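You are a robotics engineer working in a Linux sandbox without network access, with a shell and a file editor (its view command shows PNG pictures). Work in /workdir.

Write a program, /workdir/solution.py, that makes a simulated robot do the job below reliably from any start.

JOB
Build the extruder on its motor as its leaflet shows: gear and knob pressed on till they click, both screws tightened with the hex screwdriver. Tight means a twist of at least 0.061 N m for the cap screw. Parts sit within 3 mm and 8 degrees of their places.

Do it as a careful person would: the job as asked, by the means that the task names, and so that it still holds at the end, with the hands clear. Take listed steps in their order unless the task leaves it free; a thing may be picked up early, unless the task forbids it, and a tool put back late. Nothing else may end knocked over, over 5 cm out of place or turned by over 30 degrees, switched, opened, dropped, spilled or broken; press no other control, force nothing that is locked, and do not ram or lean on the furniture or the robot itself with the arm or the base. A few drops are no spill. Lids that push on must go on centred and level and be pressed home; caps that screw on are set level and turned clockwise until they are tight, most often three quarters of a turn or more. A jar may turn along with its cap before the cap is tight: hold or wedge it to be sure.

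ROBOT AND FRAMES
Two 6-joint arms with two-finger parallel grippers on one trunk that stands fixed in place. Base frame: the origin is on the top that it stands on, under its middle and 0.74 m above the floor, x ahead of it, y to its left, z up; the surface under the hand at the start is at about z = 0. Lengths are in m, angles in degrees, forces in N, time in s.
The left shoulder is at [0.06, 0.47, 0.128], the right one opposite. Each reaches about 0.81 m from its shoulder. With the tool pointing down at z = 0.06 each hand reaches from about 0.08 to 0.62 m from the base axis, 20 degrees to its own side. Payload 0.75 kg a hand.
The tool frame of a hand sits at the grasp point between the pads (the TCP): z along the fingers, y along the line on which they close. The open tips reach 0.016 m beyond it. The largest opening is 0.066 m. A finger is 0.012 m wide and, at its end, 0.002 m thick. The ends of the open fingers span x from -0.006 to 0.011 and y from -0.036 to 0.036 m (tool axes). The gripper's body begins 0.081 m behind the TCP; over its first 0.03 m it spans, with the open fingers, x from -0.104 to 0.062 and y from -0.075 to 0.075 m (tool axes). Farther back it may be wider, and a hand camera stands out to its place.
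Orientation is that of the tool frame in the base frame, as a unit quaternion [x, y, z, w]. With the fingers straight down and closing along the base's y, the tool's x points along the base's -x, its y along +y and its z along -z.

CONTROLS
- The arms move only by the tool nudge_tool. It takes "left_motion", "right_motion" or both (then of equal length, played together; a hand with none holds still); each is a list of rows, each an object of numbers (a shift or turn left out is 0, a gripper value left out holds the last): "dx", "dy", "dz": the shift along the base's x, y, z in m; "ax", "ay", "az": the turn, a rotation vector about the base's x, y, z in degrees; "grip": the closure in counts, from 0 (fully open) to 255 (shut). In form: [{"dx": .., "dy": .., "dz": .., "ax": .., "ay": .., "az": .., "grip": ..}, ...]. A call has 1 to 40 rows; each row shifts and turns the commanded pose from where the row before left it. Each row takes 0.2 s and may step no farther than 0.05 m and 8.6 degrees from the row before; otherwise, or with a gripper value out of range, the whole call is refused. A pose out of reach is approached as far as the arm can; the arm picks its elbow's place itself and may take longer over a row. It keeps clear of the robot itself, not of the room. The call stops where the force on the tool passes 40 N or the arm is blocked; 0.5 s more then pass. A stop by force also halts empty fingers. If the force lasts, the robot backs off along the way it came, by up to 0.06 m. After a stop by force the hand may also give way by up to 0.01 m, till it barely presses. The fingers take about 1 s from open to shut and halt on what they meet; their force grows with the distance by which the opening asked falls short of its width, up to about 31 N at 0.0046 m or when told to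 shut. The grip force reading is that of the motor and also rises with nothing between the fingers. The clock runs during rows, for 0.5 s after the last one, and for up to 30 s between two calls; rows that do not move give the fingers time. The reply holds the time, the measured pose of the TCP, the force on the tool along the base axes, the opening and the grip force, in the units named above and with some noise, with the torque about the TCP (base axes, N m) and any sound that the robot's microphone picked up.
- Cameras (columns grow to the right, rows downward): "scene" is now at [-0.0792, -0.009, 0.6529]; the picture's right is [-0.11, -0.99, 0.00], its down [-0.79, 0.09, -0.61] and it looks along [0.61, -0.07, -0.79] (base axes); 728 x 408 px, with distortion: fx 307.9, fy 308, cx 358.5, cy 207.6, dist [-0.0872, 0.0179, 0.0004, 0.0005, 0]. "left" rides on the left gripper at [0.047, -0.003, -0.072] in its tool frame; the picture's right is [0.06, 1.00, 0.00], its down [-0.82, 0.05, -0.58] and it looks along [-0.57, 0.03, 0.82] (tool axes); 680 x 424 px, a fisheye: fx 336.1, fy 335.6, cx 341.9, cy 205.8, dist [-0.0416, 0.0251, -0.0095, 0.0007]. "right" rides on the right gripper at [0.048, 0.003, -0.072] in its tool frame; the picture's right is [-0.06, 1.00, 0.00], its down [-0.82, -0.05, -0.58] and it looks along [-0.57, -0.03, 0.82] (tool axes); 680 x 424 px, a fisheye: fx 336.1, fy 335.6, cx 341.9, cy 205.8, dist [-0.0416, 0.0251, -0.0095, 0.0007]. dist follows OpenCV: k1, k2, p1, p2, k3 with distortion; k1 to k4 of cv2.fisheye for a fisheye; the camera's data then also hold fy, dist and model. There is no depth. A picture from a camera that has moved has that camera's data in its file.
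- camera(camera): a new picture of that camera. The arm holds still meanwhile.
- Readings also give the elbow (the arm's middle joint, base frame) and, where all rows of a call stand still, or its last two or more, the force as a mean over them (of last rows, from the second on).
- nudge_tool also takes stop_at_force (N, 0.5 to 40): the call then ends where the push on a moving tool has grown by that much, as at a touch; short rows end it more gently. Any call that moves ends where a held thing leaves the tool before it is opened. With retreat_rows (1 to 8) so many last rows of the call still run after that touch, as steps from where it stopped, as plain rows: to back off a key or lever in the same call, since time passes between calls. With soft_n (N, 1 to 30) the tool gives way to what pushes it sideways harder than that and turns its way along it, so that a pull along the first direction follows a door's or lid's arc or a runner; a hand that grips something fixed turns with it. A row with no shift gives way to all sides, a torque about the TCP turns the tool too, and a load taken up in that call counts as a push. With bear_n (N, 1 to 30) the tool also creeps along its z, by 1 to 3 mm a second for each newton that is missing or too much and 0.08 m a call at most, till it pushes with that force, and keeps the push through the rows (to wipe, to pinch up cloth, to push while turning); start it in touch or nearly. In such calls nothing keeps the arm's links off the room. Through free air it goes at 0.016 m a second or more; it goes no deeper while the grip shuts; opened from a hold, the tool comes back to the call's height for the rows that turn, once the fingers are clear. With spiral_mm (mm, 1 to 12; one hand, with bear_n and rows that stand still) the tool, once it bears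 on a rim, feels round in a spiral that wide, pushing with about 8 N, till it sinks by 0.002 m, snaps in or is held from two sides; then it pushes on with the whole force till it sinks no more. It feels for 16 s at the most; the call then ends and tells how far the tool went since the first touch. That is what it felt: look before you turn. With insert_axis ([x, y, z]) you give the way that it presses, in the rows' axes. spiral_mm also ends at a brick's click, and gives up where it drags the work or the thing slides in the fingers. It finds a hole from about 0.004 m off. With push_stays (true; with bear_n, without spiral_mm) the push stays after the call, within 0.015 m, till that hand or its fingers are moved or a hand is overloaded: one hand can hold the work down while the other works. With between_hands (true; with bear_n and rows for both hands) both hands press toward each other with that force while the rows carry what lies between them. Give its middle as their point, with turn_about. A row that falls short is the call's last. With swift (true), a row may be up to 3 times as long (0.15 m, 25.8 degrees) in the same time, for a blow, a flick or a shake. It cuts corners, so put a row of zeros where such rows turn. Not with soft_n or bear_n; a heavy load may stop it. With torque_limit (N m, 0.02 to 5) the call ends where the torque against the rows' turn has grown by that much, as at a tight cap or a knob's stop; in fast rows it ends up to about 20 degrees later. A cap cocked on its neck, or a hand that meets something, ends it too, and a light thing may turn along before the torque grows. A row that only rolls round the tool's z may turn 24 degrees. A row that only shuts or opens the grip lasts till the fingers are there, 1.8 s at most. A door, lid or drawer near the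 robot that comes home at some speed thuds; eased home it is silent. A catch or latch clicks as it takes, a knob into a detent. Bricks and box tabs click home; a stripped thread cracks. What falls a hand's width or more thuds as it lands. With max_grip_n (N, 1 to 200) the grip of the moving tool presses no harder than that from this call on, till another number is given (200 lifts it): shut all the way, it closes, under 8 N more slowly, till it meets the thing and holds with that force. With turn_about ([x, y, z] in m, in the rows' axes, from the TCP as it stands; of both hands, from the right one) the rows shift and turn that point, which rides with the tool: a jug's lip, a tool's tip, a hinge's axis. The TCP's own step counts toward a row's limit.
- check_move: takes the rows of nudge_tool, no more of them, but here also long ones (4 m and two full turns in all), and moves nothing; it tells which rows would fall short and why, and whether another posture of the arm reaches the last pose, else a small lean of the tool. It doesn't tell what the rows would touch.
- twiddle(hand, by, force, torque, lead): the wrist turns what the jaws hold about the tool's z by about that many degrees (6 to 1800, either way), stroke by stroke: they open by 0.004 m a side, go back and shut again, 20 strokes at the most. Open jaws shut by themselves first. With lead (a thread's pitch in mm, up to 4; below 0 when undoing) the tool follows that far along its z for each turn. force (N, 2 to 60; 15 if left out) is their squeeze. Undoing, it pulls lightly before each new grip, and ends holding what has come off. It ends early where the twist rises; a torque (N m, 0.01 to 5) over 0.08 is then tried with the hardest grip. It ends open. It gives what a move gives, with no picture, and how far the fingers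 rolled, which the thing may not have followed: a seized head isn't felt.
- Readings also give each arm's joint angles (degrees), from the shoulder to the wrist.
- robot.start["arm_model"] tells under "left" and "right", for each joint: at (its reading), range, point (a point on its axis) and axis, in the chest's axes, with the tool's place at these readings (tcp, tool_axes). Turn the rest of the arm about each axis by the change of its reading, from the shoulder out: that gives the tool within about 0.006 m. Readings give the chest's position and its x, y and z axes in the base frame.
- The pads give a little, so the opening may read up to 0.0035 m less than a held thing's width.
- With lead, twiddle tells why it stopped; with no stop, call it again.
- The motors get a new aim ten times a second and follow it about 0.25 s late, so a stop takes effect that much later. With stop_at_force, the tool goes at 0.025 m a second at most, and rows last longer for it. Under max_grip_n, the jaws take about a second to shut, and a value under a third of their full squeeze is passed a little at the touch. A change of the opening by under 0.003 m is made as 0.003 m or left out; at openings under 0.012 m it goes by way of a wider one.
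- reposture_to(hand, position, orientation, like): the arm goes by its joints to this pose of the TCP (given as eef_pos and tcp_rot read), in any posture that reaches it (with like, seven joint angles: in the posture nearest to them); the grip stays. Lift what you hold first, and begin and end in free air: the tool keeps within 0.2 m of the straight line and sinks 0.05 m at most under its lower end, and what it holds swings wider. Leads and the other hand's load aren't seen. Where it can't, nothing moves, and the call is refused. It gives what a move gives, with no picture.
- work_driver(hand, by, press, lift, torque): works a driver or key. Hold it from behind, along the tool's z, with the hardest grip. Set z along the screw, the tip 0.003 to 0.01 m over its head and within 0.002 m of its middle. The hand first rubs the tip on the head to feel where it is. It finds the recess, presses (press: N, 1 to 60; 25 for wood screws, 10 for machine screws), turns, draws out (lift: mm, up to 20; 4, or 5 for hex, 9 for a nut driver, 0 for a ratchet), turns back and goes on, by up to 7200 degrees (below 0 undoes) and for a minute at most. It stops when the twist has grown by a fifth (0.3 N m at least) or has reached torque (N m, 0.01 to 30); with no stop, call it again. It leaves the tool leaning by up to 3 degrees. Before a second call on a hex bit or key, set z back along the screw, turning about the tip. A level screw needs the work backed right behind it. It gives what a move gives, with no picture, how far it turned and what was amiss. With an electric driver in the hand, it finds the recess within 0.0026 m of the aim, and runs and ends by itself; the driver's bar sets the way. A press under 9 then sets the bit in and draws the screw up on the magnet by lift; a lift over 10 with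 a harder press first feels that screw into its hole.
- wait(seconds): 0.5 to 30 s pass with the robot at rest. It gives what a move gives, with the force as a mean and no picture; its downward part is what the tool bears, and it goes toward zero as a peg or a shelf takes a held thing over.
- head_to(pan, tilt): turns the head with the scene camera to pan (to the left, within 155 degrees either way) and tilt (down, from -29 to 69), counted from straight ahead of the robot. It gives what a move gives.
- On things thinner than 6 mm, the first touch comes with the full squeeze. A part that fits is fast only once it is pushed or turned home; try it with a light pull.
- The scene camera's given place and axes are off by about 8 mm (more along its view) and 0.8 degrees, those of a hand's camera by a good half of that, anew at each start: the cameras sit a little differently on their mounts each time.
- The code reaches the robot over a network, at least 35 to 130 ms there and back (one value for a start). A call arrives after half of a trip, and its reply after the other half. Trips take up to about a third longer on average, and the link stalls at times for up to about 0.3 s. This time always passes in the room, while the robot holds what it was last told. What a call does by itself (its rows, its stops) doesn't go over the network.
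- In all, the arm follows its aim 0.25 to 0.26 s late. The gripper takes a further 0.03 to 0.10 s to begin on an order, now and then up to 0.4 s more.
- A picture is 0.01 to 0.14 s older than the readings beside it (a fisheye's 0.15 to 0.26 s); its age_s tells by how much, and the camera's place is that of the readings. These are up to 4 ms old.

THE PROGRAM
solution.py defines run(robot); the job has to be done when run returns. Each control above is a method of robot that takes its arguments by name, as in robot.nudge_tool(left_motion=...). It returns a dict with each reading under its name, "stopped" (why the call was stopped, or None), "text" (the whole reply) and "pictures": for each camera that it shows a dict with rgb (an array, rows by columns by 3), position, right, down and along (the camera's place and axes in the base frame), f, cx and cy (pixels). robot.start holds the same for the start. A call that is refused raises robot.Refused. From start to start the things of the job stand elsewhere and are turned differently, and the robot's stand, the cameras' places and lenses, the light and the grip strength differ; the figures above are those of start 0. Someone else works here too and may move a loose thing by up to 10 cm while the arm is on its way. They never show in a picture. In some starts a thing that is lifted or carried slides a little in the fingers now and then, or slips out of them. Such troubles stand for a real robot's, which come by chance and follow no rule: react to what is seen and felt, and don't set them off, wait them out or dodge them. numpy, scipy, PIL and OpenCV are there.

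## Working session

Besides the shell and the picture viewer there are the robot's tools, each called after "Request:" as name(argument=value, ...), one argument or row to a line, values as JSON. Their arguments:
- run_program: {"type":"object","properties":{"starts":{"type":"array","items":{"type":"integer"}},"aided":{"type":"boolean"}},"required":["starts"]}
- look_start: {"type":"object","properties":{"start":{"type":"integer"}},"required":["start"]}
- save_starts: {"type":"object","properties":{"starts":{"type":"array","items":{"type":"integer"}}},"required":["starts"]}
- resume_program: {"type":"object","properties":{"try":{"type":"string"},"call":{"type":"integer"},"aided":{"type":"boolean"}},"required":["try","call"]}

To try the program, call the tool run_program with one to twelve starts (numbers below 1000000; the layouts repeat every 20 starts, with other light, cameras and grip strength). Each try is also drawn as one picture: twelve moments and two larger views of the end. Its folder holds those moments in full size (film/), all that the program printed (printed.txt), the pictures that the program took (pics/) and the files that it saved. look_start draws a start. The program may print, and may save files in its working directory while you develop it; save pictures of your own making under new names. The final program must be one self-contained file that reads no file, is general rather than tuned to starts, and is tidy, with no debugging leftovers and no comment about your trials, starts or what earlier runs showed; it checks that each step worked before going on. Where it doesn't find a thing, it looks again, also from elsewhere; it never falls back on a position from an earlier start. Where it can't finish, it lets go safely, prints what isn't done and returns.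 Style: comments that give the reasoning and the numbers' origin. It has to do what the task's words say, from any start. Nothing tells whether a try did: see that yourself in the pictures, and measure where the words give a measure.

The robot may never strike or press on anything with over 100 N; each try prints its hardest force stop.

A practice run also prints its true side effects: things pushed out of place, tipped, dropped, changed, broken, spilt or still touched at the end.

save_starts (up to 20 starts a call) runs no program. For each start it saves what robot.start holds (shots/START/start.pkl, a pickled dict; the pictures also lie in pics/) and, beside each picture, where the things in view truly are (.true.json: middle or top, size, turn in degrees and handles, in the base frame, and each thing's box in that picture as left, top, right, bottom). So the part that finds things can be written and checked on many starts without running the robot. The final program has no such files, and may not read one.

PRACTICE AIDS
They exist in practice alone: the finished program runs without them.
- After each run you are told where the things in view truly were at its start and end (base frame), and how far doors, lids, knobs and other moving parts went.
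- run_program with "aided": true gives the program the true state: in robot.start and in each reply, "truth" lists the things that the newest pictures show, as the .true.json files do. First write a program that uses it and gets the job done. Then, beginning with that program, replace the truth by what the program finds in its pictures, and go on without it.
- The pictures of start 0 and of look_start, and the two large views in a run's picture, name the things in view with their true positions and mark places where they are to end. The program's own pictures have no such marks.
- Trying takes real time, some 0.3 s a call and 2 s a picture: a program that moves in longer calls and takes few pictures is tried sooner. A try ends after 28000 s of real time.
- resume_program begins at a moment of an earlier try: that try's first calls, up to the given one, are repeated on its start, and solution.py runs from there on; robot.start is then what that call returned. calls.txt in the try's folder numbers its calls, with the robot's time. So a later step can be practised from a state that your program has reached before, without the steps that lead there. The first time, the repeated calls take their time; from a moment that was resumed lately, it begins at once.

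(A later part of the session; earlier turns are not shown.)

```bash
cd /workdir; cat src/40_parts* src/45_world* src/50_servo*
```

```text
# ---------------------------------------------------------------------------------------------
# The kit and the hand, as measured in close pictures. Each part's frame is turned like the
# motor's when the part is in its place, with its origin in its underside.
# ---------------------------------------------------------------------------------------------

HOLE = 23.52                      # the motor's pin and tapped holes lie this far from its shaft in x and y
PLATE = 60.2                      # heights over the table: the motor's top,
FLOOR = PLATE + 5.6               # the floor of the body on it,
WALL = PLATE + 21.7               # the top of the body's wall,
LID = WALL + 4.2                  # the top of the cover,
SHAFT, PIN = 98.0, 88.3           # the ends of the shaft and the pin

MOTOR = Shape([box(-42.0, 42.0, -54.95, 54.95, 0, 4.1), box(-34.5, 34.5, -34.5, 34.5, 3, 29, plain=True),
               box(-27.7, 27.7, -27.7, 27.7, 28, 53.4, plain=True), box(-28.68, 28.68, -28.68, 28.68, 53.4, PLATE),
               Post(0, 0, 3.8, PLATE, SHAFT), Post(HOLE, -HOLE, 2.77, PLATE, PIN)],
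              rings=[(-HOLE, side * HOLE, 2.16, PLATE) for side in (1, -1)]
              + [(i * 30.16, j * 45.26, 3.87, 5.7) for i, j in product((1, -1), repeat=2)])
MOTOR_MARKS = Shape(MOTOR.solids[-1:], rings=[(-HOLE, side * HOLE, 2.16, PLATE) for side in (1, -1)])      # tell its two ends apart
BODY = Shape([box(-29.4, 29.4, -29.4, 29.4, 0, 5.6), box(-29.4, -17.13, -29.4, 29.4, 5.6, 21.7),
              box(-17.13, -7.42, 13.73, 28.52, 5.6, 17.35), box(-3.9, 13.0, 14.3, 15.7, 5.6, 8.7, plain=True),
              box(-3.9, 13.0, 28.0, 29.4, 5.6, 8.7, plain=True)],
             rings=[(-HOLE, HOLE, 2.9, 21.7), (-HOLE, -HOLE, 2.9, 21.7), (HOLE, -HOLE, 3.56, 5.6), (0, 0, 4.69, 5.6)])
BUSH = Shape([Post(0, 0, 5.45, 0.3, 15.45)], spacing=0.7)      # its rounded rim makes it look shorter than its 16.1
LEVER = Shape([box(-5.97, 5.97, 6.0, 65.9, 0, 12.6), box(-29.25, -6.0, -6.6, 5.45, 0, 5.7, -6.4),
               Post(0, 0, 8.98, 0, 12.6), Post(-23.5, 2.6, 3.6, 5.7, 12.9)], rings=[(0, 0, 6.65, 12.7)], spacing=1.0)
SPRING = Shape([Roller(5.35, -11.1, 11.1)], spacing=0.7)
GEAR = Shape([Post(0, 0, 8.0, 0.3, 5.4), Post(0, 0, 8.75, 5.4, 14)], rings=[(0, 0, 4.58, 0.3), (0, 0, 4.58, 14)], spacing=0.7)
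BEARING = Shape([Post(0, 0, 11.16, 0.3, 6.8)], rings=[(0, 0, 9.2, 7.1), (0, 0, 5.87, 7.1)], spacing=0.9)
COVER = Shape([box(-29.4, 29.4, -29.4, 29.4, 0, 4.2, plain=True), box(13.92, 20.0, -5.67, 23.81, 4.2, 13.9)],
              rings=[(-HOLE, HOLE, 2.94, 4.2), (-HOLE, -HOLE, 2.94, 4.2), (HOLE, -HOLE, 3.42, 4.2), (0, 0, 4.79, 4.2)],
              lines=[moved(upright(0, 0, 4.2, yaw), [(29.4, -29.4, 0), (29.4, 29.4, 0)]) for yaw in (0, 90, 180, 270)])
SCREW = Shape([Post(0, 0, 2.26, 0.3, 30.6), Post(0, 0, 4.05, 30.6, 35)], spacing=0.6)
KNOB = Shape([Post(0, 0, 13.2, 0, 13.4)], rings=[(0, 0, 4.4, 0)], spacing=0.9)
DRIVER = Shape([Solid(np.r_[polygon(6, 6.8, 60.3), polygon(6, 13.7, 70.2), polygon(6, 13.7, 135.2), polygon(6, 9.85, 143.1)]),
                Post(0, 0, 1.9, 0, 60.3)], spacing=1.5)
HOLDER = Shape([box(-19.8, 19.8, -21.7, 99.5, 0, 2.9), box(-9.07, 9.07, 31.9, 91.5, 2.9, 18.9),
                box(-11.75, 11.75, -11.75, 11.75, 2.9, 43.1)], rings=[(0, 21.9, 3.9, 4.1), (0, 0, 2.73, 43.1)], spacing=1.5)
SOCKETS = (79.7, 45.8)            # where the screws stand along the holder, from the driver's hole

# Their colours, as View.tint gives them.
RED, BLUE, GREEN, YELLOW = (0.8, 0, 0), (-0.4, 0.47, 0), (-0.62, -0.45, 0), (0.22, -0.9, 0)
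WHITE, GREY, BLACK = (0, 0, 0.26), (0, 0, -0.7), (0, 0, -1.7)

# The hand is described from the middle of the fingertips' ends, which lies here in the tool's frame.
TIPS = pose((3.8, 0, 14.5))
# A finger's inner face has a far edge, an end, and beside that a near outer edge; y counts outwards.
FAR, FAR_END, NEAR_END, OUTER_END, OUTER = np.array([(-24.5, 5.37, -53.8), (-4.89, -0.16, -0.2), (4.88, -0.02, 0.19),
                                                     (4.88, 1.48, 0.19), (11.82, 16.24, -33.8)])


def surface(corners, counts):
    """A grid over the faces of a six-sided solid, whose corners come in the order of itertools.product."""
    shares = np.array([s for s in product(*(np.linspace(0, 1, n) for n in counts)) if 0 in s or 1 in s])
    return np.prod(np.where(np.array(list(product((0, 1), repeat=3))), shares[:, None], 1 - shares[:, None]), 2) @ corners


def taper(end, root, counts):
    """The surface between two level rectangles, each given as x0, x1, y0, y1, z."""
    return surface(np.array([(x, y, part[4]) for part in (end, root) for x in part[:2] for y in part[2:4]]), counts)


FINGER = (-5.5, 5.5, 0, 1.8, 0), (-22.7, 14.3, 5, 22, -49), (-30, 22, 6, 25, -95)      # its section at three heights
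FINGER_POINTS = np.r_[taper(*FINGER[:2], (17, 8, 4)), taper(*FINGER[1:], (6, 6, 3))]
PALM_POINTS = np.r_[taper((-36, 28, -75, 75, -95), (-36, 28, -75, 75, -145), (4, 6, 12)),
                    taper((-108, 58, -28, 28, -95), (-108, 58, -28, 28, -145), (4, 13, 5)),
                    taper((28, 58, -20, 20, -79), (28, 58, -20, 20, -95), (2, 4, 4)),
                    taper((-40, 32, -36, 36, -145), (-40, 32, -36, 36, -250), (6, 4, 4))]


def both_sides(points, width):
    """Points of one finger, put on both at this opening."""
    out = np.asarray(points, float) + (0, width / 2, 0)
    return np.array([out, out * (1, -1, 1)])


def hand_points(width):
    return np.concatenate([*both_sides(FINGER_POINTS, width), PALM_POINTS])


def finger_solids(width):
    return Shape([Solid(corners, plain=True) for corners in both_sides(taper(*FINGER[:2], (2, 2, 2)), width)])


def finger_edges(width):
    return Shape(lines=both_sides([(FAR, FAR_END), (FAR_END, NEAR_END), (OUTER_END, OUTER)], width).reshape(-1, 2, 3))


# ---------------------------------------------------------------------------------------------
# What is known of where things are: a tree of frames under one Kalman filter. Every picture of
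# a thing corrects the thing, the camera's mount and the arm's joint readings together.
# ---------------------------------------------------------------------------------------------

class Frame:
    """An uncertain pose in a parent frame, or on the table if the parent is None."""

    def __init__(self, world, parent, local, spreads):
        self.world, self.slot = world, slice(len(world.cov), len(world.cov) + len(spreads))
        world.cov = np.pad(world.cov, (0, len(spreads)))
        world.frames.append(self)
        self.put(parent, local, spreads)

    def put(self, parent, local, spreads):
        """Forgets what was known, and starts from this pose with these standard deviations."""
        self.parent, self.local = parent, local
        self.fade(0.0, spreads)

    def fade(self, kept, spreads):
        self.world.cov[self.slot] *= kept
        self.world.cov[:, self.slot] *= kept
        self.loosen(np.sqrt(1 - kept ** 2) * np.array(spreads))

    def loosen(self, spreads, *ways):
        """Adds these standard deviations, and one along each of the ways, which mix the unknowns."""
        rows = np.vstack([np.diag(spreads), *ways])
        self.world.cov[self.slot, self.slot] += rows.T @ rows

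    def turn_by(self, change):
        """Takes other axes for the same thing."""
        slopes = carried(inverse(change))
        self.world.cov[self.slot] = slopes @ self.world.cov[self.slot]
        self.world.cov[:, self.slot] = self.world.cov[:, self.slot] @ slopes.T
        self.local = self.local @ change

    @property
    def at(self):
        return self.parent.at @ self.local if self.parent else self.local

    def slopes(self, into):
        """How the frame moves, in the given axes, with each of the filter's unknowns."""
        slopes = self.parent.slopes(into) if self.parent else np.zeros((6, len(self.world.cov)))
        slopes[:, self.slot] = carried(into @ self.at)
        return slopes

    def correct(self, change):
        self.local = self.local @ twist(change)


class Chain(Frame):
    """An arm up to its tool. Its unknowns are how far each joint truly stands from its reading,
    and how much more the shoulder gives when the arm reaches out."""

    def __init__(self, world, hand):
        super().__init__(world, None, np.zeros(7), (1.0, 0.7, 0.7, 2.0, 2.0, 2.5, 0.2))
        self.hand, self.joints = hand, np.zeros(6)

    def errors(self, joints):
        return self.local[:6] + np.eye(6)[1] * self.local[6] * np.sin(np.radians(joints[1]))

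    @property
    def at(self):
        return tool_at(self.hand, self.joints + self.errors(self.joints))

    def slopes(self, into):
        frames = links(self.hand, self.joints + self.errors(self.joints))
        columns = [carried(into @ frame)[:, 3 + axis] for frame, axis in zip(frames, AXES)]
        slopes = np.zeros((6, len(self.world.cov)))
        slopes[:, self.slot] = np.transpose(columns + [columns[1] * np.sin(np.radians(self.joints[1]))])
        return slopes

    def correct(self, change):
        self.local = self.local + change


class World:
    def __init__(self):
        self.frames, self.cov = [], np.zeros((0, 0))

    @staticmethod
    def slopes(frame, other):
        into = inverse(frame.at)
        return frame.slopes(into) - other.slopes(into)

    def doubt(self, frame, other):
        """The covariance of a frame's pose as seen from another, in its own axes."""
        slopes = self.slopes(frame, other)
        return slopes @ self.cov @ slopes.T

    def learn(self, frame, camera, fit, depth=0.003, weight=1.0):
        """Takes in a fit. However many edge points it has, shape and lens are only so exact:
        0.1 mm and 0.15 degrees, and that share of the distance."""
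        floor = np.diag(np.square([0.1] * 3 + [0.15] * 3))
        floor[:3, :3] += np.outer(*[depth * inverse(fit.at)[:3, 3]] * 2)
        soften = weight * np.linalg.inv(np.eye(6) + weight * fit.information @ floor)
        information, pull, done = soften @ fit.information, soften @ fit.pull, np.zeros(len(self.cov))
        for _ in range(3):
            slopes = self.slopes(frame, camera)
            off = twist_of(inverse(camera.at @ fit.at) @ frame.at) - slopes @ done
            gain = self.cov @ slopes.T @ np.linalg.inv(np.eye(6) + information @ slopes @ self.cov @ slopes.T)
            change = gain @ (pull - information @ off) - done
            for each in self.frames:
                each.correct(change[each.slot])
            done += change
        self.cov -= gain @ information @ slopes @ self.cov
        self.cov = (self.cov + self.cov.T) / 2


# ---------------------------------------------------------------------------------------------
# Moving an arm
# ---------------------------------------------------------------------------------------------

WOBBLE = (0.35, 0.35, 0.35, 0.12, 0.12, 0.12)      # what the joint errors leave unexplained, anew in each posture
SLACK = np.array([0.11, 0.65, 0.5, 0.2, 0.23, 0.22])      # by friction a joint stays this far behind its command
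RUN_UP = np.array([0.35, 1.0, 0.5, 0.45, 0.5, 0.6])      # enough to break each joint loose
OPEN = 66.0


class Arm:
    """One arm. Goals are true poses of a frame that rides on the hand; the joints are commanded
    past their goals by what friction holds them back, which is learnt as they move."""

    def __init__(self, robot, world, hand):
        self.robot, self.hand, self.load, self.held, self.heard = robot, hand, None, 0.0, []
        self.chain = Chain(world, hand)
        self.tool = Frame(world, self.chain, np.eye(4), WOBBLE)
        self.read(robot.start)
        mount = inverse(self.chain.at) @ View(robot.start['pictures'][hand]).told
        self.camera = Frame(world, self.tool, mount, (4, 4, 7, 0.4, 0.4, 0.4))
        self.tips = Frame(world, self.tool, TIPS, (1.2, 0.6, 1.2, 0.4, 0.4, 0.4))
        self.grip = Frame(world, self.tips, np.eye(4), np.zeros(6))
        self.command = joints_for(hand, raised(self.chain.at, 6.5))      # at rest the tool hangs this far below it
        self.lead, self.way, self.moves = np.zeros(6), np.zeros(6), 2

    def read(self, reply):
        told = {key[len(self.hand) + 1:]: value for key, value in reply.items() if key.startswith(self.hand + '_')}
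        self.joints = joints_for(self.hand, pose(1000 * np.array(told['eef_pos']), Rotation.from_quat(told['tcp_rot']).as_matrix()))
        self.width, self.force = 1000 * told['width'], np.array(told.get('mean force', told['wrist_force']))
        self.torque = told['moment'][2]
        kept = np.exp(-max(0.0, np.abs(self.joints - self.chain.joints).max() - 0.2) / 6)
        self.tool.local = twist(kept * twist_of(self.tool.local))
        self.tool.fade(kept, WOBBLE)
        self.chain.joints = self.joints
        if reply.get('heard'):
            self.heard.append(reply['heard'])
        return reply

    def check_load(self):
        if self.load and self.width < 1.5:
            lost, self.load = self.load, None
            lost.forget()
            lost.upset = True
            raise Setback(f'the {lost.name} slipped out of the fingers')

    def divided(self, start, end, turning):
        """Joint commands from the start on to the end, each within a row's limits of the one before."""
        step = twist_of(inverse(tool_at(self.hand, start)) @ tool_at(self.hand, end))
        count = int(max(length(step[:3]) / 45, length(step[3:]) / turning, np.abs(end - start).max() / turning)) + 1
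        stops = np.linspace(start, end, count + 1)
        return [end] if count == 1 else [joints for a, b in zip(stops, stops[1:]) for joints in self.divided(a, b, turning)]

    def send(self, commands, turning=7.5, **limits):
        """Runs through these joint commands."""
        commands = [joints for a, b in zip([self.command] + commands, commands) for joints in self.divided(a, b, turning)]
        for first in range(0, len(commands), 40):
            poses = [tool_at(self.hand, joints) for joints in [self.command] + commands[first:first + 40]]
            steps = [np.r_[(b - a)[:3, 3] / 1000, turn_of(b[:3, :3] @ a[:3, :3].T)] for a, b in zip(poses, poses[1:])]
            rows = [dict(zip(('dx', 'dy', 'dz', 'ax', 'ay', 'az'), step.tolist())) for step in steps]
            reply = self.read(self.robot.nudge_tool(**{self.hand + '_motion': rows}, **limits))
            if reply['stopped']:
                # A stop makes the measured pose the commanded one.
                self.command, self.moves = self.joints, 1
                self.rest(1.0)
                raise Setback(reply['stopped'])
            self.command = commands[first:first + 40][-1]
        self.check_load()

    def roll(self, angle, turning=23.0, **limits):
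        """Turns the wrist alone, by so much a row."""
        self.send([self.command + (0, 0, 0, 0, 0, angle)], turning, **limits)

    def anchor(self):
        """Makes the robot's command the one that is kept here. Only then does a roll leave the other joints still."""
        at = tool_at(self.hand, self.command)
        self.read(self.robot.reposture_to(hand=self.hand, position=(at[:3, 3] / 1000).tolist(), like=np.insert(self.joints, 2, 0).tolist(),
                                          orientation=Rotation.from_matrix(at[:3, :3]).as_quat().tolist()))

    def rest(self, seconds):
        self.read(self.robot.wait(seconds=seconds))
        self.check_load()

    def mean_torque(self):
        """The twist about the vertical; one reading of it scatters by 0.02 N m."""
        return np.mean([self.read(self.robot.wait(seconds=0.5))[self.hand + '_moment'][2] for _ in range(4)])

    def aim(self, joints, way):
        """The command that brings the joints to these readings, moving that way."""
        return joints - droop(self.hand, joints) + self.lead + way * SLACK

    def follow(self, goals):
        commands = []
        for last, goal in zip([self.joints] + goals, goals):
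            self.way = np.where(np.abs(goal - last) > 0.02, np.sign(goal - last), self.way)
            commands.append(self.aim(goal, self.way))
        self.send(commands)

    def joints_at(self, frame, goal):
        """The joint readings that put the frame there; a goal too far out is met with a lean."""
        joints = joints_for(self.hand, drawn_in(self.hand, goal @ inverse(frame.at) @ self.chain.at, STRETCH + 4))
        return np.clip(joints - self.chain.errors(joints), LOWEST - 4, HIGHEST + 4)

    def line(self, frame, start, goal, step):
        """Joint readings along a straight line, slower at its ends."""
        gap = twist_of(inverse(start) @ goal)
        return [self.joints_at(frame, between(start, goal, s)) for s in eased(max(length(gap[:3]) / step, length(gap[3:]) / 5))]

    def move(self, frame, goal, step=10.0):
        self.follow(self.line(frame, frame.at, goal, step))

    def rise(self, height, step=10.0):
        self.move(self.tips, raised(self.tips.at, height), step)

    def stroke(self, frame, goal, height):
        """Backs off by that height and comes down on the goal, every joint with a run-up from a
        fixed side, so that friction takes much the same toll each time. Gives what the joints miss."""
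        end, above = (self.joints_at(frame, raised(goal, z)) for z in (0, height))
        way = np.where(end - above > -0.1, 1.0, -1.0)
        back = above - way * np.maximum(RUN_UP - np.abs(end - above), 0)
        clear = self.joints_at(frame, raised(frame.at, max(0.0, goal[2, 3] + 0.6 * height - frame.at[2, 3])))
        commands = [self.aim(clear, np.sign(clear - self.joints) * (np.abs(clear - self.joints) > 0.1))]
        commands += [self.aim(back, -way)] * 2
        commands += [self.aim(above + (end - above) * s, way) for s in np.linspace(0.1, 1, int(height / 3.5) + 2)]
        self.way = way
        self.send(commands)
        return end - self.joints

    def settle(self, frame, goal, within, height=8.0):
        """Strokes till the frame rests that near the goal sideways. Each stroke lands some 0.5 mm
        astray by chance, so the misses are averaged and the demand is eased little by little."""
        for count in range(30):
            miss = self.stroke(frame, goal, height)
            off = (frame.at - goal)[:3, 3]
            if length(off[:2]) < within + 0.025 * count and abs(off[2]) < 1.2 + 0.02 * count:
                break
            self.lead = self.lead + miss * max(0.2, 0.9 if length(off) > 2.5 else 0.7 / (1 + count))
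        note('  settled', count + 1, off)

    def sink(self, frame, depth):
        """Carries the last stroke on downwards. Gives how much the push from below grew."""
        before, start = self.force[2], self.joints_at(frame, frame.at)
        rows = int(depth / 3) + 2
        self.send([self.command + self.joints_at(frame, raised(frame.at, -depth * (i + 1) / rows)) - start for i in range(rows)])
        return self.force[2] - before

    def poise(self, tip, point, lifts=(0,), push=0.0):
        """Stands the tool upright with the tip, given in its frame, at these heights over the point in
        turn, or pushing on it. While the wrist rolls, the other joints creep to where command and load
        balance, so only the shoulder is commanded past its friction. It is level with the work and
        lifts the tip straight up. Gives what the other joints miss."""
        level = turn((0, 0, yaw_of(self.tool.at @ DOWN))) @ DOWN[:3, :3]
        joints = self.joints_at(self.tool, pose(point - level @ tip, level))
        command, reach = joints - droop(self.hand, joints, push) + self.lead, length((point - SHOULDERS[self.hand])[:2])
        command[5] = self.command[5]
        self.send([command - np.eye(6)[1] * (np.degrees(lift / reach) + (0.55 if lift >= lifts[0] > 0 else -0.55)) for lift in lifts])
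        self.way = np.zeros(6)
        return (joints - self.joints) * (1, 0, 1, 1, 1, 0)

    def recall(self):
        """After a free move, corrects the idea of the robot's command, which no reading tells."""
        self.command = self.command + (self.aim(self.joints, self.way) - self.command) / self.moves
        self.moves = min(self.moves + 1, 5)

    def back_off(self, height):
        """Goes straight up after a call that left the command in an unknown place."""
        start, rows = self.joints, int(height / 6) + 1
        self.read(self.robot.nudge_tool(**{self.hand + '_motion': [{'dz': height / rows / 1000}] * rows}))
        self.way, self.moves = np.sign(self.joints - start) * (np.abs(self.joints - start) > 0.3), 1
        self.recall()

    def open_to(self, width):
        counts = int(np.clip(round(255 * (1 - width / OPEN)), 0, 255))
        self.read(self.robot.nudge_tool(**{self.hand + '_motion': [{'grip': counts}]}))

    def picture(self):
        self.rest(0.5)      # a picture is a quarter of a second old
        return View(self.robot.camera(camera=self.hand)['pictures'][self.hand], self.camera)

    def mask_fingers(self, view):
        outline = [FAR_END + 1.5 * (FAR - FAR_END), FAR_END, NEAR_END, OUTER_END, OUTER_END + 1.35 * (OUTER - OUTER_END)]
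        path = np.concatenate([np.linspace(a, b, 8) for a, b in zip(outline, outline[1:])])
        hidden = np.zeros_like(view.free)
        for side, points in zip((1, -1), both_sides(path, self.width)):
            pixels = view.project(moved(inverse(self.camera.at) @ self.tips.at, points))
            beyond = [(view.centre[0] + side * 999, pixels[-1, 1]), (view.centre[0] + side * 999, 999), (pixels[0, 0], 999)]
            cv2.fillPoly(hidden, [np.round(np.r_[pixels, beyond]).astype(np.int32)], 1)
        view.free[cv2.dilate(hidden, np.ones((7, 7), np.uint8)) > 0] = 0


def eased(rows):
    """Shares of a way of about so many rows, with a gentle start and end."""
    if rows < 1:
        return [1.0]
    count = int(rows) + 2
    speeds = np.minimum(np.minimum(np.arange(count) + 1, count - np.arange(count)), 2.5)
    return np.cumsum(speeds) / speeds.sum()
```

```bash
cd /workdir; cat src/55_chart* src/60_cell*
```

```text
# ---------------------------------------------------------------------------------------------
# The table from above: where things of a colour may lie, and what stands in the way
# ---------------------------------------------------------------------------------------------

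CELL = 2.0
CELLS = np.stack(np.meshgrid(np.arange(0, 780, CELL), np.arange(-640, 640, CELL), [4.0], indexing='ij'), -1)[:, :, 0]
LEVELS = np.arange(20, 281, 20)      # obstacles are stacked up from slabs that end at these heights


def disc(diameter):
    return cv2.getStructuringElement(cv2.MORPH_ELLIPSE, (int(diameter / CELL) | 1,) * 2)


def areas(mask):
    """For each cell, the area of the blob that it belongs to."""
    _, labels, stats, _ = cv2.connectedComponentsWithStats(np.uint8(mask))
    return stats[labels, cv2.CC_STAT_AREA] * CELL ** 2 * (labels > 0)


class Chart:
    """A picture laid flat on the table, with the things that are already known left out."""

    def __init__(self, view, known, longest=50):
        into = inverse(view.camera.at)
        pixels, covered = np.float32(view.project(moved(into, CELLS))), np.zeros_like(view.free)
        for thing in known:
            covered |= view.silhouette(thing.shape, into @ thing.at)
        covered = cv2.dilate(cv2.remap(covered, pixels, None, cv2.INTER_NEAREST), disc(10)) > 0
        shown = view.shows(pixels) & ~covered
        self.tint = cv2.remap(view.tint(), pixels, None, cv2.INTER_LINEAR) * shown[..., None]
        # Yellow tape runs along the table, farther than the longest yellow thing that may lie there.
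        # What is between its colour and the table's is plain.
        tape = cv2.morphologyEx(np.uint8(likeness(self.tint, YELLOW) > -0.5), cv2.MORPH_OPEN, np.ones((int(longest / CELL), 1), np.uint8))
        unexplained = self.tint
        if tape.any():
            paint, near = np.median(self.tint[tape > 0], axis=0), cv2.dilate(tape, np.ones((41, 7), np.uint8))
            unexplained = self.tint - paint * (np.clip(self.tint @ paint / (paint @ paint), 0, 1.5) * near)[..., None]
        colourful, bright = length(unexplained[..., :2]) > 0.17, unexplained[..., 2]
        self.tint = self.tint * (colourful | (bright > 0.08) | (bright < -0.22))[..., None]
        # Shadows are up to a third darker than the table.
        self.filled = ndimage.binary_fill_holes(cv2.morphologyEx(np.uint8(colourful | (bright > 0.13) | (bright < -0.42)), cv2.MORPH_CLOSE, disc(10)))
        self.filled = cv2.morphologyEx(np.uint8(self.filled & ~covered), cv2.MORPH_OPEN, disc(7))
        self.bulk = areas(cv2.morphologyEx(self.filled, cv2.MORPH_OPEN, disc(26)))

    def spots(self, thing):
        """The places that have a blob of the thing's colour and size, the likeliest first.
        A loose part lies by itself, and not on anything as big as a leaflet."""
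        like = (likeness(self.tint, thing.colour) + 1) / 2
        around = like
        if thing.shape.radius < 60:
            like = like * (self.bulk < 30000)
            around = np.maximum(like, 0.5 * np.float32(self.filled))
        inner, outer = (int(side / CELL) | 1 for side in (1.2 * thing.shape.radius, 2.8 * thing.shape.radius + 6))
        ring = (cv2.blur(around, (outer, outer)) * outer ** 2 - cv2.blur(around, (inner, inner)) * inner ** 2) / (outer ** 2 - inner ** 2)
        # Far to the sides lie the next kits and the parked hands, so blobs there come last.
        response, spots = (cv2.blur(like, (inner, inner)) - 2 * ring) / (1 + (length(CELLS - (250, 0, 0)) / 460) ** 6), []
        while response.max() > 0.05 and len(spots) < 10:
            near = length(CELLS - CELLS[np.unravel_index(response.argmax(), response.shape)]) / (thing.shape.radius + 6)
            spots.append(np.average(CELLS[near < 1], axis=0, weights=like[near < 1])[:2])
            response[near < 1.4] = 0
        return spots

    def distances(self):
        """For each level, how far each cell is from anything that high. No small part is over 20 mm
        high, nothing of the next kit over 60 mm, and the leaflets lean back by 1 in 2."""
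        behind = np.zeros(self.bulk.shape)
        for row in range(1, len(behind)):
            behind[row] = (behind[row - 1] + CELL) * (self.bulk[row] > 30000) if row * CELL < 300 else \
                np.where((self.bulk[row] > 30000) | (behind[row - 1] > 20), behind[row - 1] + CELL, 0)
        heights = np.maximum(np.maximum(20 * self.filled, 60 * ((self.bulk > 0) & (self.bulk < 30000))), 2 * behind)
        spans = lambda mask: CELL * cv2.distanceTransform(np.uint8(mask), cv2.DIST_L2, 5)
        return np.stack([spans(heights <= level - 20) - spans(heights > level - 20) for level in LEVELS], -1)


# ---------------------------------------------------------------------------------------------
# The work place: looking at things and getting about between them
# ---------------------------------------------------------------------------------------------

ROUND = 15      # a round part looks the same at any yaw; holds on it are tried in these steps
SLIDE = (0.8, 0.1, 0.8, 0.3, 7.0, 0.3)      # how a part may slide between the pads,
SWING = (6.0, 0.3, 6.0, 0.5, 38.0, 0.5)     # and how at the worst


class Thing(Frame):
    """Something on the table, which looks the same after each period of yaw. A fit must score the
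    least to count, which is about two thirds of what the thing scores in a close picture. Its heart
    is the middle of its coloured bulk. It is upset once it may have tumbled."""

    def __init__(self, cell, name, shape, colour, least, period=360):
        super().__init__(cell.world, None, np.eye(4), np.zeros(6))
        self.name, self.shape, self.colour, self.least, self.period = name, shape, colour, least, period
        self.known, self.seated, self.upset, self.merit, self.heart = False, False, False, np.inf, shape.middle
        cell.things.append(self)

    def lying(self, spot, yaw, rest):
        """Its pose on the table with its heart over the spot, tipped by the rest's turn."""
        tipped = upright(0, 0, 0, yaw) @ pose(rotation=turn(rest))
        low = 0.0 if not np.any(rest) and self.shape is not SPRING else moved(tipped, self.shape.corners)[:, 2].min()
        return pose((*(spot - moved(tipped, self.heart)[:2]), -low)) @ tipped

    def lay(self, spot, spread, yaw=0.0, yaw_spread=90.0, rest=(0, 0, 0)):
        """Supposes it to lie so."""
        self.put(None, self.lying(spot, yaw, rest), np.zeros(6))
        slopes = carried(pose(self.heart, self.local[:3, :3].T))
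        level = (0.4, 1.5, 1.5) if np.any(rest) else (0.05, 0.1, 0.1)
        self.world.cov[self.slot, self.slot] = slopes @ np.diag(np.square([spread, spread, *level, yaw_spread])) @ slopes.T

    def shown_by(self, fit):
        return fit.score >= self.least and fit.count >= 25

    def forget(self):
        self.put(None, np.eye(4), np.zeros(6))
        self.known = self.seated = False


def hand_pose(point, yaw, lean):
    """Fingers down, then leant towards the hand's camera, which at yaw 0 is on the side of -x."""
    return upright(*point, yaw) @ pose(rotation=turn((0, -lean, 0))) @ DOWN


def spaced(extent, step):
    """Values a step apart that come within half a step of anything up to that extent from zero."""
    count = int(round(extent / step))
    return np.arange(-count, count + 1) * step


class Cell:
    def __init__(self, robot):
        self.robot, self.world, self.things = robot, World(), []
        self.arms = [Arm(robot, self.world, hand) for hand in ('right', 'left')]
        self.head = Frame(self.world, None, np.eye(4), np.zeros(6))
        self.eye = Frame(self.world, self.head, np.eye(4), (6, 6, 9, 0.7, 0.7, 0.7))
        self.scene = self.distances = None

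    def known(self):
        """The things whose places are known, but for those in a hand."""
        return [thing for thing in self.things if thing.known and all(thing is not arm.load for arm in self.arms)]

    # Looking

    def look(self, arm):
        view = arm.picture()
        arm.mask_fingers(view)
        return view

    def look_down(self):
        """A picture of the whole work area from the head, with the arms out of the way."""
        for arm in self.arms:
            self.park(arm)
        self.robot.head_to(pan=0, tilt=66)
        self.robot.wait(seconds=0.5)
        self.scene = View(self.robot.camera(camera='scene')['pictures']['scene'], self.eye)
        self.head.local = self.scene.told

    def map_obstacles(self):
        self.distances = Chart(self.scene, self.known()).distances()

    def paint(self, view, thing):
        """The thing's colour in the picture, scaled so that it sums to 1 over a silhouette full of it."""
        at, like = inverse(view.camera.at) @ thing.at, likeness(view.tint(), thing.colour)
        if thing.shape is SCREW:
            # Dark patches that are wider than a screw say nothing for it or against it.
            size = int(10 * view.focal[0] / length(moved(at, SCREW.middle))) | 1
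            like[cv2.morphologyEx(np.uint8(like > -0.5), cv2.MORPH_OPEN, np.ones((size, size), np.uint8)) > 0] = 0
        return like * view.free / np.float32(max(np.sum(view.silhouette(thing.shape, at) & view.free), 30))

    def search(self, view, thing, paint=None, screens=(), shifts=(0,)):
        """Fits the thing to the picture, trying as widely as its pose is in doubt, at these shifts along its z."""
        into = inverse(view.camera.at)
        expected, shape = into @ thing.at, thing.shape
        sight = unit(moved(expected, shape.middle))
        others = [(other.shape, into @ other.at) for other in self.things if other.known and other is not thing
                  and length(np.cross(moved(into @ other.at, other.shape.middle), sight)) < other.shape.radius + shape.radius]
        others += [(screen, into @ at) for screen, at in screens]
        points, pixels, _, _ = view.outline(shape, expected, others)
        if len(points) < 8:
            return Fit(expected)
        middle = points.mean(0)
        sight, about = moved(expected, middle), carried(pose(-middle))
        doubt = self.world.doubt(thing, view.camera) + 0.04 * np.eye(6)
        doubt[:3, :3] += np.outer(*[shape.blur * inverse(expected)[:3, 3]] * 2)
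        centred, along = about @ doubt @ about.T, unit(sight) @ expected[:3, :3]
        deep = np.sqrt(along @ centred[:3, :3] @ along)
        reach = 2.5 * view.focal[0] / length(sight) * np.sqrt(np.trace(centred[:3, :3]) - deep ** 2)
        spin = np.diag([1.0, 1.0, float(thing.period > ROUND)])
        variances, axes = np.linalg.eigh(spin @ doubt[3:, 3:] @ spin)
        changed = lambda change: expected @ pose(middle) @ twist(change) @ pose(-middle)

        def tries(way, extent):
            # The fit pulls in from some 3 pixels off, so the starts lie 6 pixels apart.
            shift = view.project(moved(changed(way), points)) - pixels
            return np.outer(spaced(extent, 6 / length(shift - shift.mean(0)).max()), way)

        ways = [tries(np.r_[0, 0, 0, axis], min(2 * np.sqrt(abs(variance)), thing.period / 2 if abs(axis[2]) > 0.9 else 180))
                for variance, axis in zip(variances, axes.T)] + [tries(np.r_[along, 0, 0, 0], 2 * deep)]
        starts = [changed(sum(changes)) @ pose((0, 0, z)) for changes in product(*ways) for z in shifts]
        return view.find(shape, starts, np.linalg.inv(doubt), reach, others, paint)

    def learn(self, view, thing, fit):
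        """Takes in the fit if the picture bears it out."""
        if thing.shown_by(fit):
            self.world.learn(thing, view.camera, fit, thing.shape.blur)
        return thing.shown_by(fit)

    def measure(self, view, thing):
        """Learns the thing's pose from the picture. A seated part that isn't where it was may have been
        turned on its pin, and is sought more widely."""
        fit = self.search(view, thing, None if thing.seated or thing.colour is GREY else self.paint(view, thing))
        if thing.seated and fit.score < thing.least and fit.count >= 25:
            before = self.world.cov.copy()
            thing.loosen(np.multiply(thing.play, (1.5, 1.5, 1, 1, 1, 5)))
            fit = self.search(view, thing)
            if fit.score < thing.least + 0.1:
                self.world.cov = before
                return False
        return self.learn(view, thing, fit)

    def measure_load(self, view, arm):
        """Learns how the part lies in the fingers. If it fits worse than it did, and much better in
        another pose, it has slid, most likely downwards. Bare metal mirrors what is round it, and
        white lies in the hand's shadow, so those colours don't count."""
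        part, screens = arm.load, [(finger_solids(arm.held + 2.5), arm.tips.at)]
        paint = 0.4 * self.paint(view, part) if part.shape in (BODY, LEVER, SCREW, KNOB, DRIVER) else None
        view, down = view.unmasked(), np.r_[arm.grip.at[2, :3] * (1, 0, 1), 0, 0, 0]
        fit = self.search(view, part, paint, screens)
        for wider, margin in ((SLIDE, 0.1), (SWING, 0.2)):
            if part.shown_by(fit) and fit.merit() > part.merit - 0.1:
                break
            before = self.world.cov.copy()
            if part.shape is DRIVER and wider is SWING:
                # Its long handle can't swing far between the pads, but it can slide a long way.
                other, margin = self.search(view, part, paint, screens, range(-33, 0, 3)), 0.1
                arm.grip.loosen(SLIDE, 15 * down)
            else:
                arm.grip.loosen(wider, 2.5 * down)
                other = self.search(view, part, paint, screens)
            if part.shown_by(other) and other.merit([fit]) > fit.merit([other]) + margin:
                note('SLID', part.name, twist_of(inverse(part.at) @ view.camera.at @ other.at), fit.score, other.score)
                fit = other
            else:
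                self.world.cov = before
        part.merit = fit.merit()
        if part.shown_by(fit):
            # It looks the same in every picture, so its errors don't average out: its edge points
            # count as 12, and its apparent width as good to 0.75 mm only.
            self.world.learn(part, view.camera, fit, 0.75 / part.shape.size[1], 12 / fit.count)
        return part.shown_by(fit)

    def observe(self, arm, things):
        """Takes a picture and learns from it about these things and the one in the fingers. Gives
        those that it bore out."""
        view = self.look(arm)
        seen = [arm.load] if arm.load and self.measure_load(view, arm) else []
        return seen + [thing for thing in things if thing is not arm.load and self.measure(view, thing)]

    # Keeping clear

    def clearance(self, points, but=(), margins=0.0):
        """How near the points, less their margins, come to any known thing."""
        nearest, margins = 50.0, np.broadcast_to(margins, len(points))
        for thing in self.known():
            if thing not in but:
                local = moved(inverse(thing.at), points)
                near = length(local - thing.shape.middle) - margins < thing.shape.radius + nearest
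                if near.any():
                    nearest = min(nearest, (thing.shape.distance(local[near]) - margins[near]).min())
        return nearest

    def room(self, points, margins=0.0):
        """How near they come to whatever else the head's last picture showed."""
        if self.distances is None:
            return 50.0
        cells = np.clip(np.round((points - CELLS[0, 0])[:, :2] / CELL), 0, np.array(CELLS.shape[:2]) - 1).astype(int)
        return (np.maximum(self.distances[tuple(cells.T)], points[:, 2:] - LEVELS).min(1) - margins).min()

    def viewpoint(self, point, distance, yaw=0.0, lean=0.0, arms=None):
        """Brings a hand to a free pose, so far from the point, in which its camera sees the point past
        the fingertips. The yaw wished for counts from the direction in which the arm reaches."""
        options = []
        for arm in arms or self.arms:
            sight = unit(-(inverse(arm.tips.at) @ arm.camera.at)[:3, 3])
            away = np.asarray(point) - SHOULDERS[arm.hand]
            for more_yaw, other_lean, farther in product(range(-180, 180, 20), range(-20, 70, 10), (0, 50)):
                tips = hand_pose(point, np.degrees(np.arctan2(away[1], away[0])) + yaw + more_yaw, other_lean) @ pose(-(distance + farther) * sight)
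                options.append((strain(arm.hand, tips @ inverse(TIPS)) + (more_yaw / 60) ** 2 + ((other_lean - lean) / 20) ** 2
                                + farther / 15 + length(away) / 200, arm, tips))
        for cost, arm, tips in sorted(options, key=lambda option: option[0]):
            points = moved(tips, hand_points(OPEN))
            if cost < np.inf and min(self.clearance(points), self.room(points), points[:, 2].min()) > 22:
                self.travel(arm, arm.tips, tips)
                arm.open_to(OPEN)
                return arm
        return None

    def travel(self, arm, frame, goal, lowest=45.0, alone=True):
        """Up, across and down again, and no higher than it takes to clear everything, so that
        nothing could fall far. The other arm gets out of the way first."""
        for other in self.arms * alone:
            if other is not arm:
                self.park(other)
        start, points = frame.at, moved(inverse(arm.chain.at) @ arm.tips.at, hand_points(arm.width)[::3])
        if arm.load:
            points = np.r_[points, moved(inverse(arm.chain.at) @ arm.load.at, arm.load.shape.corners)]
        other = cKDTree(np.concatenate([moved(other.tips.at, hand_points(other.width)) for other in self.arms if other is not arm]))
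        for height in np.arange(min(start[2, 3], goal[2, 3], 320), 330, 15):
            ends = [raised(at, max(0.0, height - at[2, 3])) for at in (start, goal)]
            first, last = (arm.joints_at(frame, at) for at in ends)
            gap = twist_of(inverse(ends[0]) @ ends[1])
            across = [first + s * (last - first) for s in eased(max(length(gap[:3]) / 28, np.abs(last - first).max() / 7))]
            swept = [moved(tool_at(arm.hand, joints + arm.chain.errors(joints)), points) for joints in [first] + across]
            if min(at[:, 2].min() for at in swept) > lowest and all(self.clearance(at) > 14 and self.room(at) > 8 and other.query(at)[0].min() > 25 for at in swept):
                break
        up, down = (arm.line(frame, a, b, 20) if length((a - b)[:3, 3]) > 1 else [] for a, b in ((start, ends[0]), (ends[1], goal)))
        arm.lead = np.zeros(6)
        arm.follow(up + across + down)
        arm.recall()

    def park(self, arm):
        """High up at its own side, out of the other arm's way and the head's sight."""
        goal = hand_pose((200, np.sign(SHOULDERS[arm.hand][1]) * 330, 290), 0, 0)
        if length((goal - arm.tips.at)[:3, 3]) > 40:
            self.travel(arm, arm.tips, goal, lowest=100, alone=False)
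```

```bash
cd /workdir; cat src/65_kit*
```

```text
# ---------------------------------------------------------------------------------------------
# The kit, and finding its things
# ---------------------------------------------------------------------------------------------

# Where the fingers can pinch a part: the point between the pads, the part's axis along which they
# close, its width there, and how far the fingertips reach past the point.
Pinch = namedtuple('Pinch', 'point line width depth')
LINES = {'x': turn((0, 0, 90)), 'y': np.eye(3), 'z': turn((90, 0, 0))}
DEEP, SHALLOW, SIDE = 89.0, 119.0, 85.0      # where the hands pinch the driver's handle, from its tip


class Part(Thing):
    """A loose part. Its seat is a pose in its base's frame; it meets its pin or hole at the entry
    height over that, and is let go at the drop height. Seated, it can turn by the swing. It is put in
    with one of the pinches and leans; the spare pinches serve to move it about. The rests are the
    turns by which it may lie tipped on the table."""

    def __init__(self, cell, name, shape, colour, least, period, base, seat, entry, pinches, spare=(),
                 leans=range(-48, 49, 12), drop=0.0, proud=0.0, swing=0.0, rests=((0, 90, 0),)):
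        super().__init__(cell, name, shape, colour, least, period)
        self.base, self.seat, self.entry, self.drop, self.proud = base, seat, entry, drop, proud
        self.pinches, self.spare, self.leans = pinches, spare, leans
        self.play, self.rests = (0.4, 0.4, 0.15, 0.2, 0.2, swing), [(0, 0, 0), *rests]
        self.repose = 90 if shape in (SCREW, DRIVER) else 0      # its tilt when laid down, as these two can't stand

    def turns(self):
        """The turns that leave it looking the same."""
        return [upright(0, 0, 0, yaw) for yaw in range(0, 360, self.period)]

    def goals(self):
        """The poses in its base's frame that it may end in. The spring may also go in rolled about its
        own axis; the driver goes back facing as it did, as long as that is known."""
        rolls = (0, -8, -14) if self.shape is SPRING else (0,)
        turns = [np.eye(4)] if self.shape is DRIVER and not self.upset else self.turns()
        return [self.seat @ pose(rotation=turn((roll, 0, 0))) @ each for roll in rolls for each in turns]


class Kit(Cell):
    def __init__(self, robot):
        super().__init__(robot)
        self.motor = motor = Thing(self, 'motor', MOTOR, GREY, 0.5)
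        self.holder = Thing(self, 'holder', HOLDER, GREY, 0.4)
        self.driver = Part(self, 'driver', DRIVER, YELLOW, 0.33, 60, self.holder, pose((0, 0, 4.6)), 38.5,
                           [Pinch((0, 0, SIDE), 'x', 23.7, 12)], leans=(-71, -75), drop=6, rests=[(90, 0, 0)])
        self.driver.play, self.driver.heart = (0.5, 0.5, 0.3, 2, 2, 8), np.array([0, 0, 103.0])      # it leans in its wide hole
        self.body = body = Part(self, 'body', BODY, RED, 0.45, 360, motor, pose((0, 0, PLATE)), SHAFT - PLATE,
                                [Pinch((-23.3, 0, 14), 'y', 58.8, 8), Pinch((-23.3, -17, 15), 'x', 12.3, 6)],
                                swing=1.2, rests=[(0, -90, 0), (0, 199, 0), (90, 0, 0), (-90, 0, 0)])
        self.bush = Part(self, 'bush', BUSH, YELLOW, 0.4, ROUND, motor, pose((HOLE, -HOLE, FLOOR)), PIN - FLOOR, [Pinch((0, 0, 11), 'y', 11.2, 6)])
        self.lever = lever = Part(self, 'lever', LEVER, BLUE, 0.42, 360, motor, upright(HOLE, -HOLE, FLOOR, 0.5), 16.1,
                                  [Pinch((0, 0, 10), 'x', 18.2, 2.6), Pinch((0, 42, 8), 'x', 11.9, 4)], [Pinch((0, 25, 6.3), 'z', 12.6, 4)],
                                  swing=2.5, rests=[(0, 180, 0), (0, 90, 0)])
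        self.spring = Part(self, 'spring', SPRING, YELLOW, 0.28, 180, body, pose((4.8, 21.3, 11.1)), 11.7, [Pinch((0, 0, 0), 'y', 11.0, 2)], drop=2.5, swing=2.0)
        self.gear = Part(self, 'gear', GEAR, YELLOW, 0.28, ROUND, motor, pose((0, 0, FLOOR + 1.4)), SHAFT - FLOOR - 1.4,
                         [Pinch((0, 0, 11), 'y', 18.2, 3.5)], [Pinch((0, 0, 8), 'y', 18.2, 4)], drop=2, proud=2.5)
        self.bearing = Part(self, 'bearing', BEARING, GREY, 0.48, ROUND, lever, pose((-23.5, 2.6, 6.3)), 9.1, [Pinch((0, 0, 5), 'y', 22.4, 2.3)], drop=3.7)
        self.cover = Part(self, 'cover', COVER, WHITE, 0.5, 360, motor, pose((0, 0, WALL)), SHAFT - WALL,
                          [Pinch((16.9, 9, 10.5), 'y', 29.5, 4), Pinch((16.9, 14, 10.5), 'x', 5.9, 4)], [Pinch((20, 0, 2.1), 'y', 58.8, 6)],
                          swing=1.2, rests=[(0, 167.4, 0)])
        self.screws = [Part(self, 'screw', SCREW, BLACK, 0.3, ROUND, motor, pose((-HOLE, y, PLATE)), LID - PLATE,
                            [Pinch((0, 0, 33), 'y', 7.7, 4.5)], leans=range(-48, 61, 12), drop=3, rests=[(0, 86.6, 0)]) for y in (-HOLE, HOLE)]
        self.knob = Part(self, 'knob', KNOB, GREEN, 0.3, ROUND, motor, pose((0, 0, LID + 2.2)), SHAFT - LID - 2.2,
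                         [Pinch((0, 0, 10), 'y', 27.0, 3)], [Pinch((0, 0, 7), 'y', 27.0, 4)], drop=1, proud=1.7)
        self.inspected = []      # spots, each with the part found there or None

    def marks(self):
        """What shows best where the assembly is."""
        return [self.motor] + [part for part in (self.cover, self.body, self.lever) if part.seated]

    # The fixed things

    def find_fixture(self, thing):
        """Tries the dark blobs in the head's picture till one has the thing's edges. The right one
        scores about 0.8, the others and the wrong way round under 0.6."""
        view, leads = self.scene, []
        for spot in Chart(view, self.known()).spots(thing):
            for yaw in range(0, 360, 90):
                thing.lay(spot, 10, yaw, 22)
                fit = self.search(view, thing)
                # The driver's yellow handle stands at one end of its holder.
                handle = view.silhouette(DRIVER, fit.at) > 0
                extra = likeness(view.tint()[handle], YELLOW).mean() if thing is self.holder and handle.any() else 0.0
                leads.append((fit.score + 0.2 * extra, fit.at))
            if max(lead[0] for lead in leads) > 0.7:
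                break
        merit, at = max(leads, key=lambda lead: lead[0], default=(0, None))
        note('fixture', thing.name, np.sort([lead[0] for lead in leads])[::-1][:6], len(leads))
        if merit < 0.58:
            raise Setback(f'the {thing.name} is not in sight')
        at = self.eye.at @ at
        thing.lay(moved(at, thing.shape.middle)[:2], 12, yaw_of(at), 3)
        thing.known = True

    def survey(self):
        """Finds motor and holder, and lets each hand measure itself against the motor."""
        for thing in self.things:
            thing.forget()
        self.look_down()
        self.find_fixture(self.motor)
        self.find_fixture(self.holder)
        self.driver.put(self.holder, self.driver.seat, np.add(self.driver.play, (0, 0, 0, 0, 0, 7)))
        for screw, y in zip(self.screws, SOCKETS):
            screw.put(self.holder, pose((0, y, 4)), (0.3, 0.3, 0.2, 1, 1, 0))
        for thing in (self.driver, *self.screws):
            thing.known = True
        self.map_obstacles()
        for arm in self.arms[::-1]:
            self.calibrate(arm)
        for thing in (self.motor, self.holder):
            fit = self.search(self.scene, thing)
            if fit.score > 0.3:
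                self.world.learn(thing, self.eye, fit, 0.02)
        note('eye', twist_of(self.eye.local), 'motor', twist_of(self.motor.at), 'holder', twist_of(self.holder.at))

    def measure_fingers(self, arm, view):
        """Learns where the fingertips are from the camera. Their straight edges fit nearly as well
        some way too near or too far, so many distances are tried and the score must be high."""
        at = inverse(arm.camera.at) @ arm.tips.at
        starts = [pose(depth * unit(at[:3, 3])) @ at for depth in range(-24, 25, 3)]
        fit = view.find(finger_edges(arm.width), starts, np.linalg.inv(self.world.doubt(arm.tips, arm.camera) + 0.04 * np.eye(6)), 70)
        note('   fingers', fit.score, twist_of(inverse(at) @ fit.at))
        if fit.score > 0.83:
            self.world.learn(arm.tips, arm.camera, fit)
        return fit.score > 0.83

    def calibrate(self, arm):
        """Looks at the motor from several sides, which shows how the joints and the camera's mount err."""
        fingers = seen = 0
        for distance, yaw, lean in ((155, 0, 0), (125, -90, 0), (125, 90, 0), (115, 0, 35)):
            if not self.viewpoint(moved(self.motor.at, (0, 0, 45)), distance, yaw, lean, [arm]):
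                continue
            view = arm.picture()
            fingers += self.measure_fingers(arm, view)
            arm.mask_fingers(view)
            if self.measure(view, self.motor):
                seen, at = seen + 1, inverse(arm.camera.at) @ self.motor.at
                ends = [view.find(MOTOR_MARKS, [at @ upright(0, 0, 0, yaw)], 25 * np.eye(6), 0).score for yaw in (0, 180)]
                note('   ends', ends)
                if ends[1] > ends[0] + 0.15:
                    self.motor.turn_by(upright(0, 0, 0, 180))
        if seen < 2 or not fingers:
            raise Setback(f'the {arm.hand} hand could not make out the motor and its own fingers')

    # The loose parts

    def overviews(self):
        """Pictures to seek a part in: the head's, then the hands' from behind the motor and the holder,
        which hide some of the table from the head, and from all over the work area."""
        for _ in range(2):
            self.look_down()
            self.map_obstacles()
            yield self.scene
        hidden = [(*(1.2 * moved(thing.at, thing.shape.middle)[:2]), 0) for thing in (self.motor, self.holder)]
        for point in hidden + [(x, y, 0) for y in (0, -160, 160, -320, 320) for x in (170, 300, 430)]:
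            arm = self.viewpoint(point, 150, lean=-10)
            if arm:
                yield self.look(arm)

    def go_round(self, part):
        """Brings a hand to see the part from one side after another."""
        for yaw in (0, 80, -80):
            arm = self.viewpoint(moved(part.at, part.shape.middle), 70 + part.shape.radius, yaw, lean=10)
            if arm:
                yield arm

    def confirm(self, part):
        """Whether the part is where it is thought to be."""
        around = [self.holder] if part.parent is self.holder else self.marks() if part.parent else []
        return any(part in self.observe(arm, [thing for thing in around if thing is not part] + [part]) for arm in self.go_round(part))

    def find(self, part):
        if not (part.known and part.parent and self.confirm(part)):
            last_spot = part.known and moved(part.at, part.heart)[:2]
            part.forget()
            part.known = last_spot is not False and self.inspect(part, last_spot)
            if not part.known:
                self.locate(part)
            if part.upset and part in (self.gear, self.knob):
                self.tell_ends(part)

    def spots(self, view, part):
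        return Chart(view, self.known(), 110 if part is self.driver else 50).spots(part)

    def locate(self, part):
        """Visits the likely spots till the part is found at one."""
        visited = []
        for view in self.overviews():
            def order(spot):
                found = [what for where, what in self.inspected if length(where - spot) < 12]
                return 1 if not found else 0 if found[-1] is part else 2
            for spot in sorted(self.spots(view, part), key=order)[:5]:
                if sum(length(spot - other) < 20 for other in visited) < 1 + (view is not self.scene):
                    visited.append(spot)
                    if self.inspect(part, spot):
                        part.known = True
                        self.map_obstacles()
                        return
        raise Unfinished(f'the {part.name} is nowhere to be seen')

    def weigh(self, view, part, spot, rest):
        """How well the part, lying so, accounts for the blob of its colour at that spot; 0 if it doesn't."""
        part.lay(spot, 2 + part.shape.radius / 10, rest=rest)
        fit = self.search(view, part, self.paint(view, part))
        # Blur spreads a colour by up to two pixels either way.
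        taken, blob = view.silhouette(part.shape, fit.at), likeness(view.tint(), part.colour) * view.free > 0
        core, rim, around = (grow(taken, np.ones((size, size), np.uint8)) > 0 for grow, size in ((cv2.erode, 3), (cv2.dilate, 5), (cv2.dilate, 17)))
        filled = np.sum(blob & core) / max(1, np.sum(core & (view.free > 0) | blob & around & ~rim))
        note('   lead', part.name, rest, fit.score, filled)
        return (filled + 0.5 * fit.score) * (part.shown_by(fit) and (filled > 0.62 or part.colour is GREY)), part, rest, fit

    def inspect(self, part, spot):
        """Takes a close look at a spot. What lies there is the part if it fits, and no other loose part
        of its colour fits better. A part that hasn't been upset most likely lies the right way up."""
        arm = self.viewpoint((*spot, 5), 85, lean=-10)
        if not arm:
            return False
        view = self.look(arm)
        spots = sorted(self.spots(view, part), key=lambda other: length(other - spot))
        if not spots or length(spots[0] - spot) > 110:
            return False
        kinds = [part] + [other for other in self.things if other.colour is part.colour and not other.known and other.shape is not part.shape]
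        leads = [self.weigh(view, each, spots[0], each.rests[0]) for each in kinds]
        if part.upset or max(lead[0] for lead in leads) < (1.05 if part.colour is YELLOW else 0.1):
            leads += [self.weigh(view, each, spots[0], rest) for each in kinds for rest in each.rests[1:]]
        merit, found, rest, fit = max(leads, key=lambda lead: lead[0])
        self.inspected.append((spots[0], found if merit else None))
        if found is not part or not merit:
            return False
        at = view.camera.at @ fit.at
        part.lay(moved(at, part.heart)[:2], 5, yaw_of(at @ pose(rotation=turn(rest).T)), 4, rest)
        return self.learn(view, part, self.search(view, part, self.paint(view, part)))

    def tell_ends(self, part):
        """From above, gear and knob look much the same either way up. So both ways are tried on close
        pictures from low down and all round."""
        flip, lead = pose(part.heart) @ pose(rotation=turn((0, 180, 0))) @ pose(-part.heart), 0.0
        for yaw in (0, 120, -120):
            arm = self.viewpoint(moved(part.at, part.heart), 50, yaw, lean=20)
            if arm:
                view, fits = self.look(arm), []
                for _ in range(2):
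                    fits.append(self.search(view, part))
                    part.turn_by(flip)
                lead += fits[1].merit(fits) - fits[0].merit(fits)
                note('  ends', part.name, [round(fit.score, 2) for fit in fits], [fit.count for fit in fits], lead)
        if lead > 0:
            part.turn_by(flip)
```

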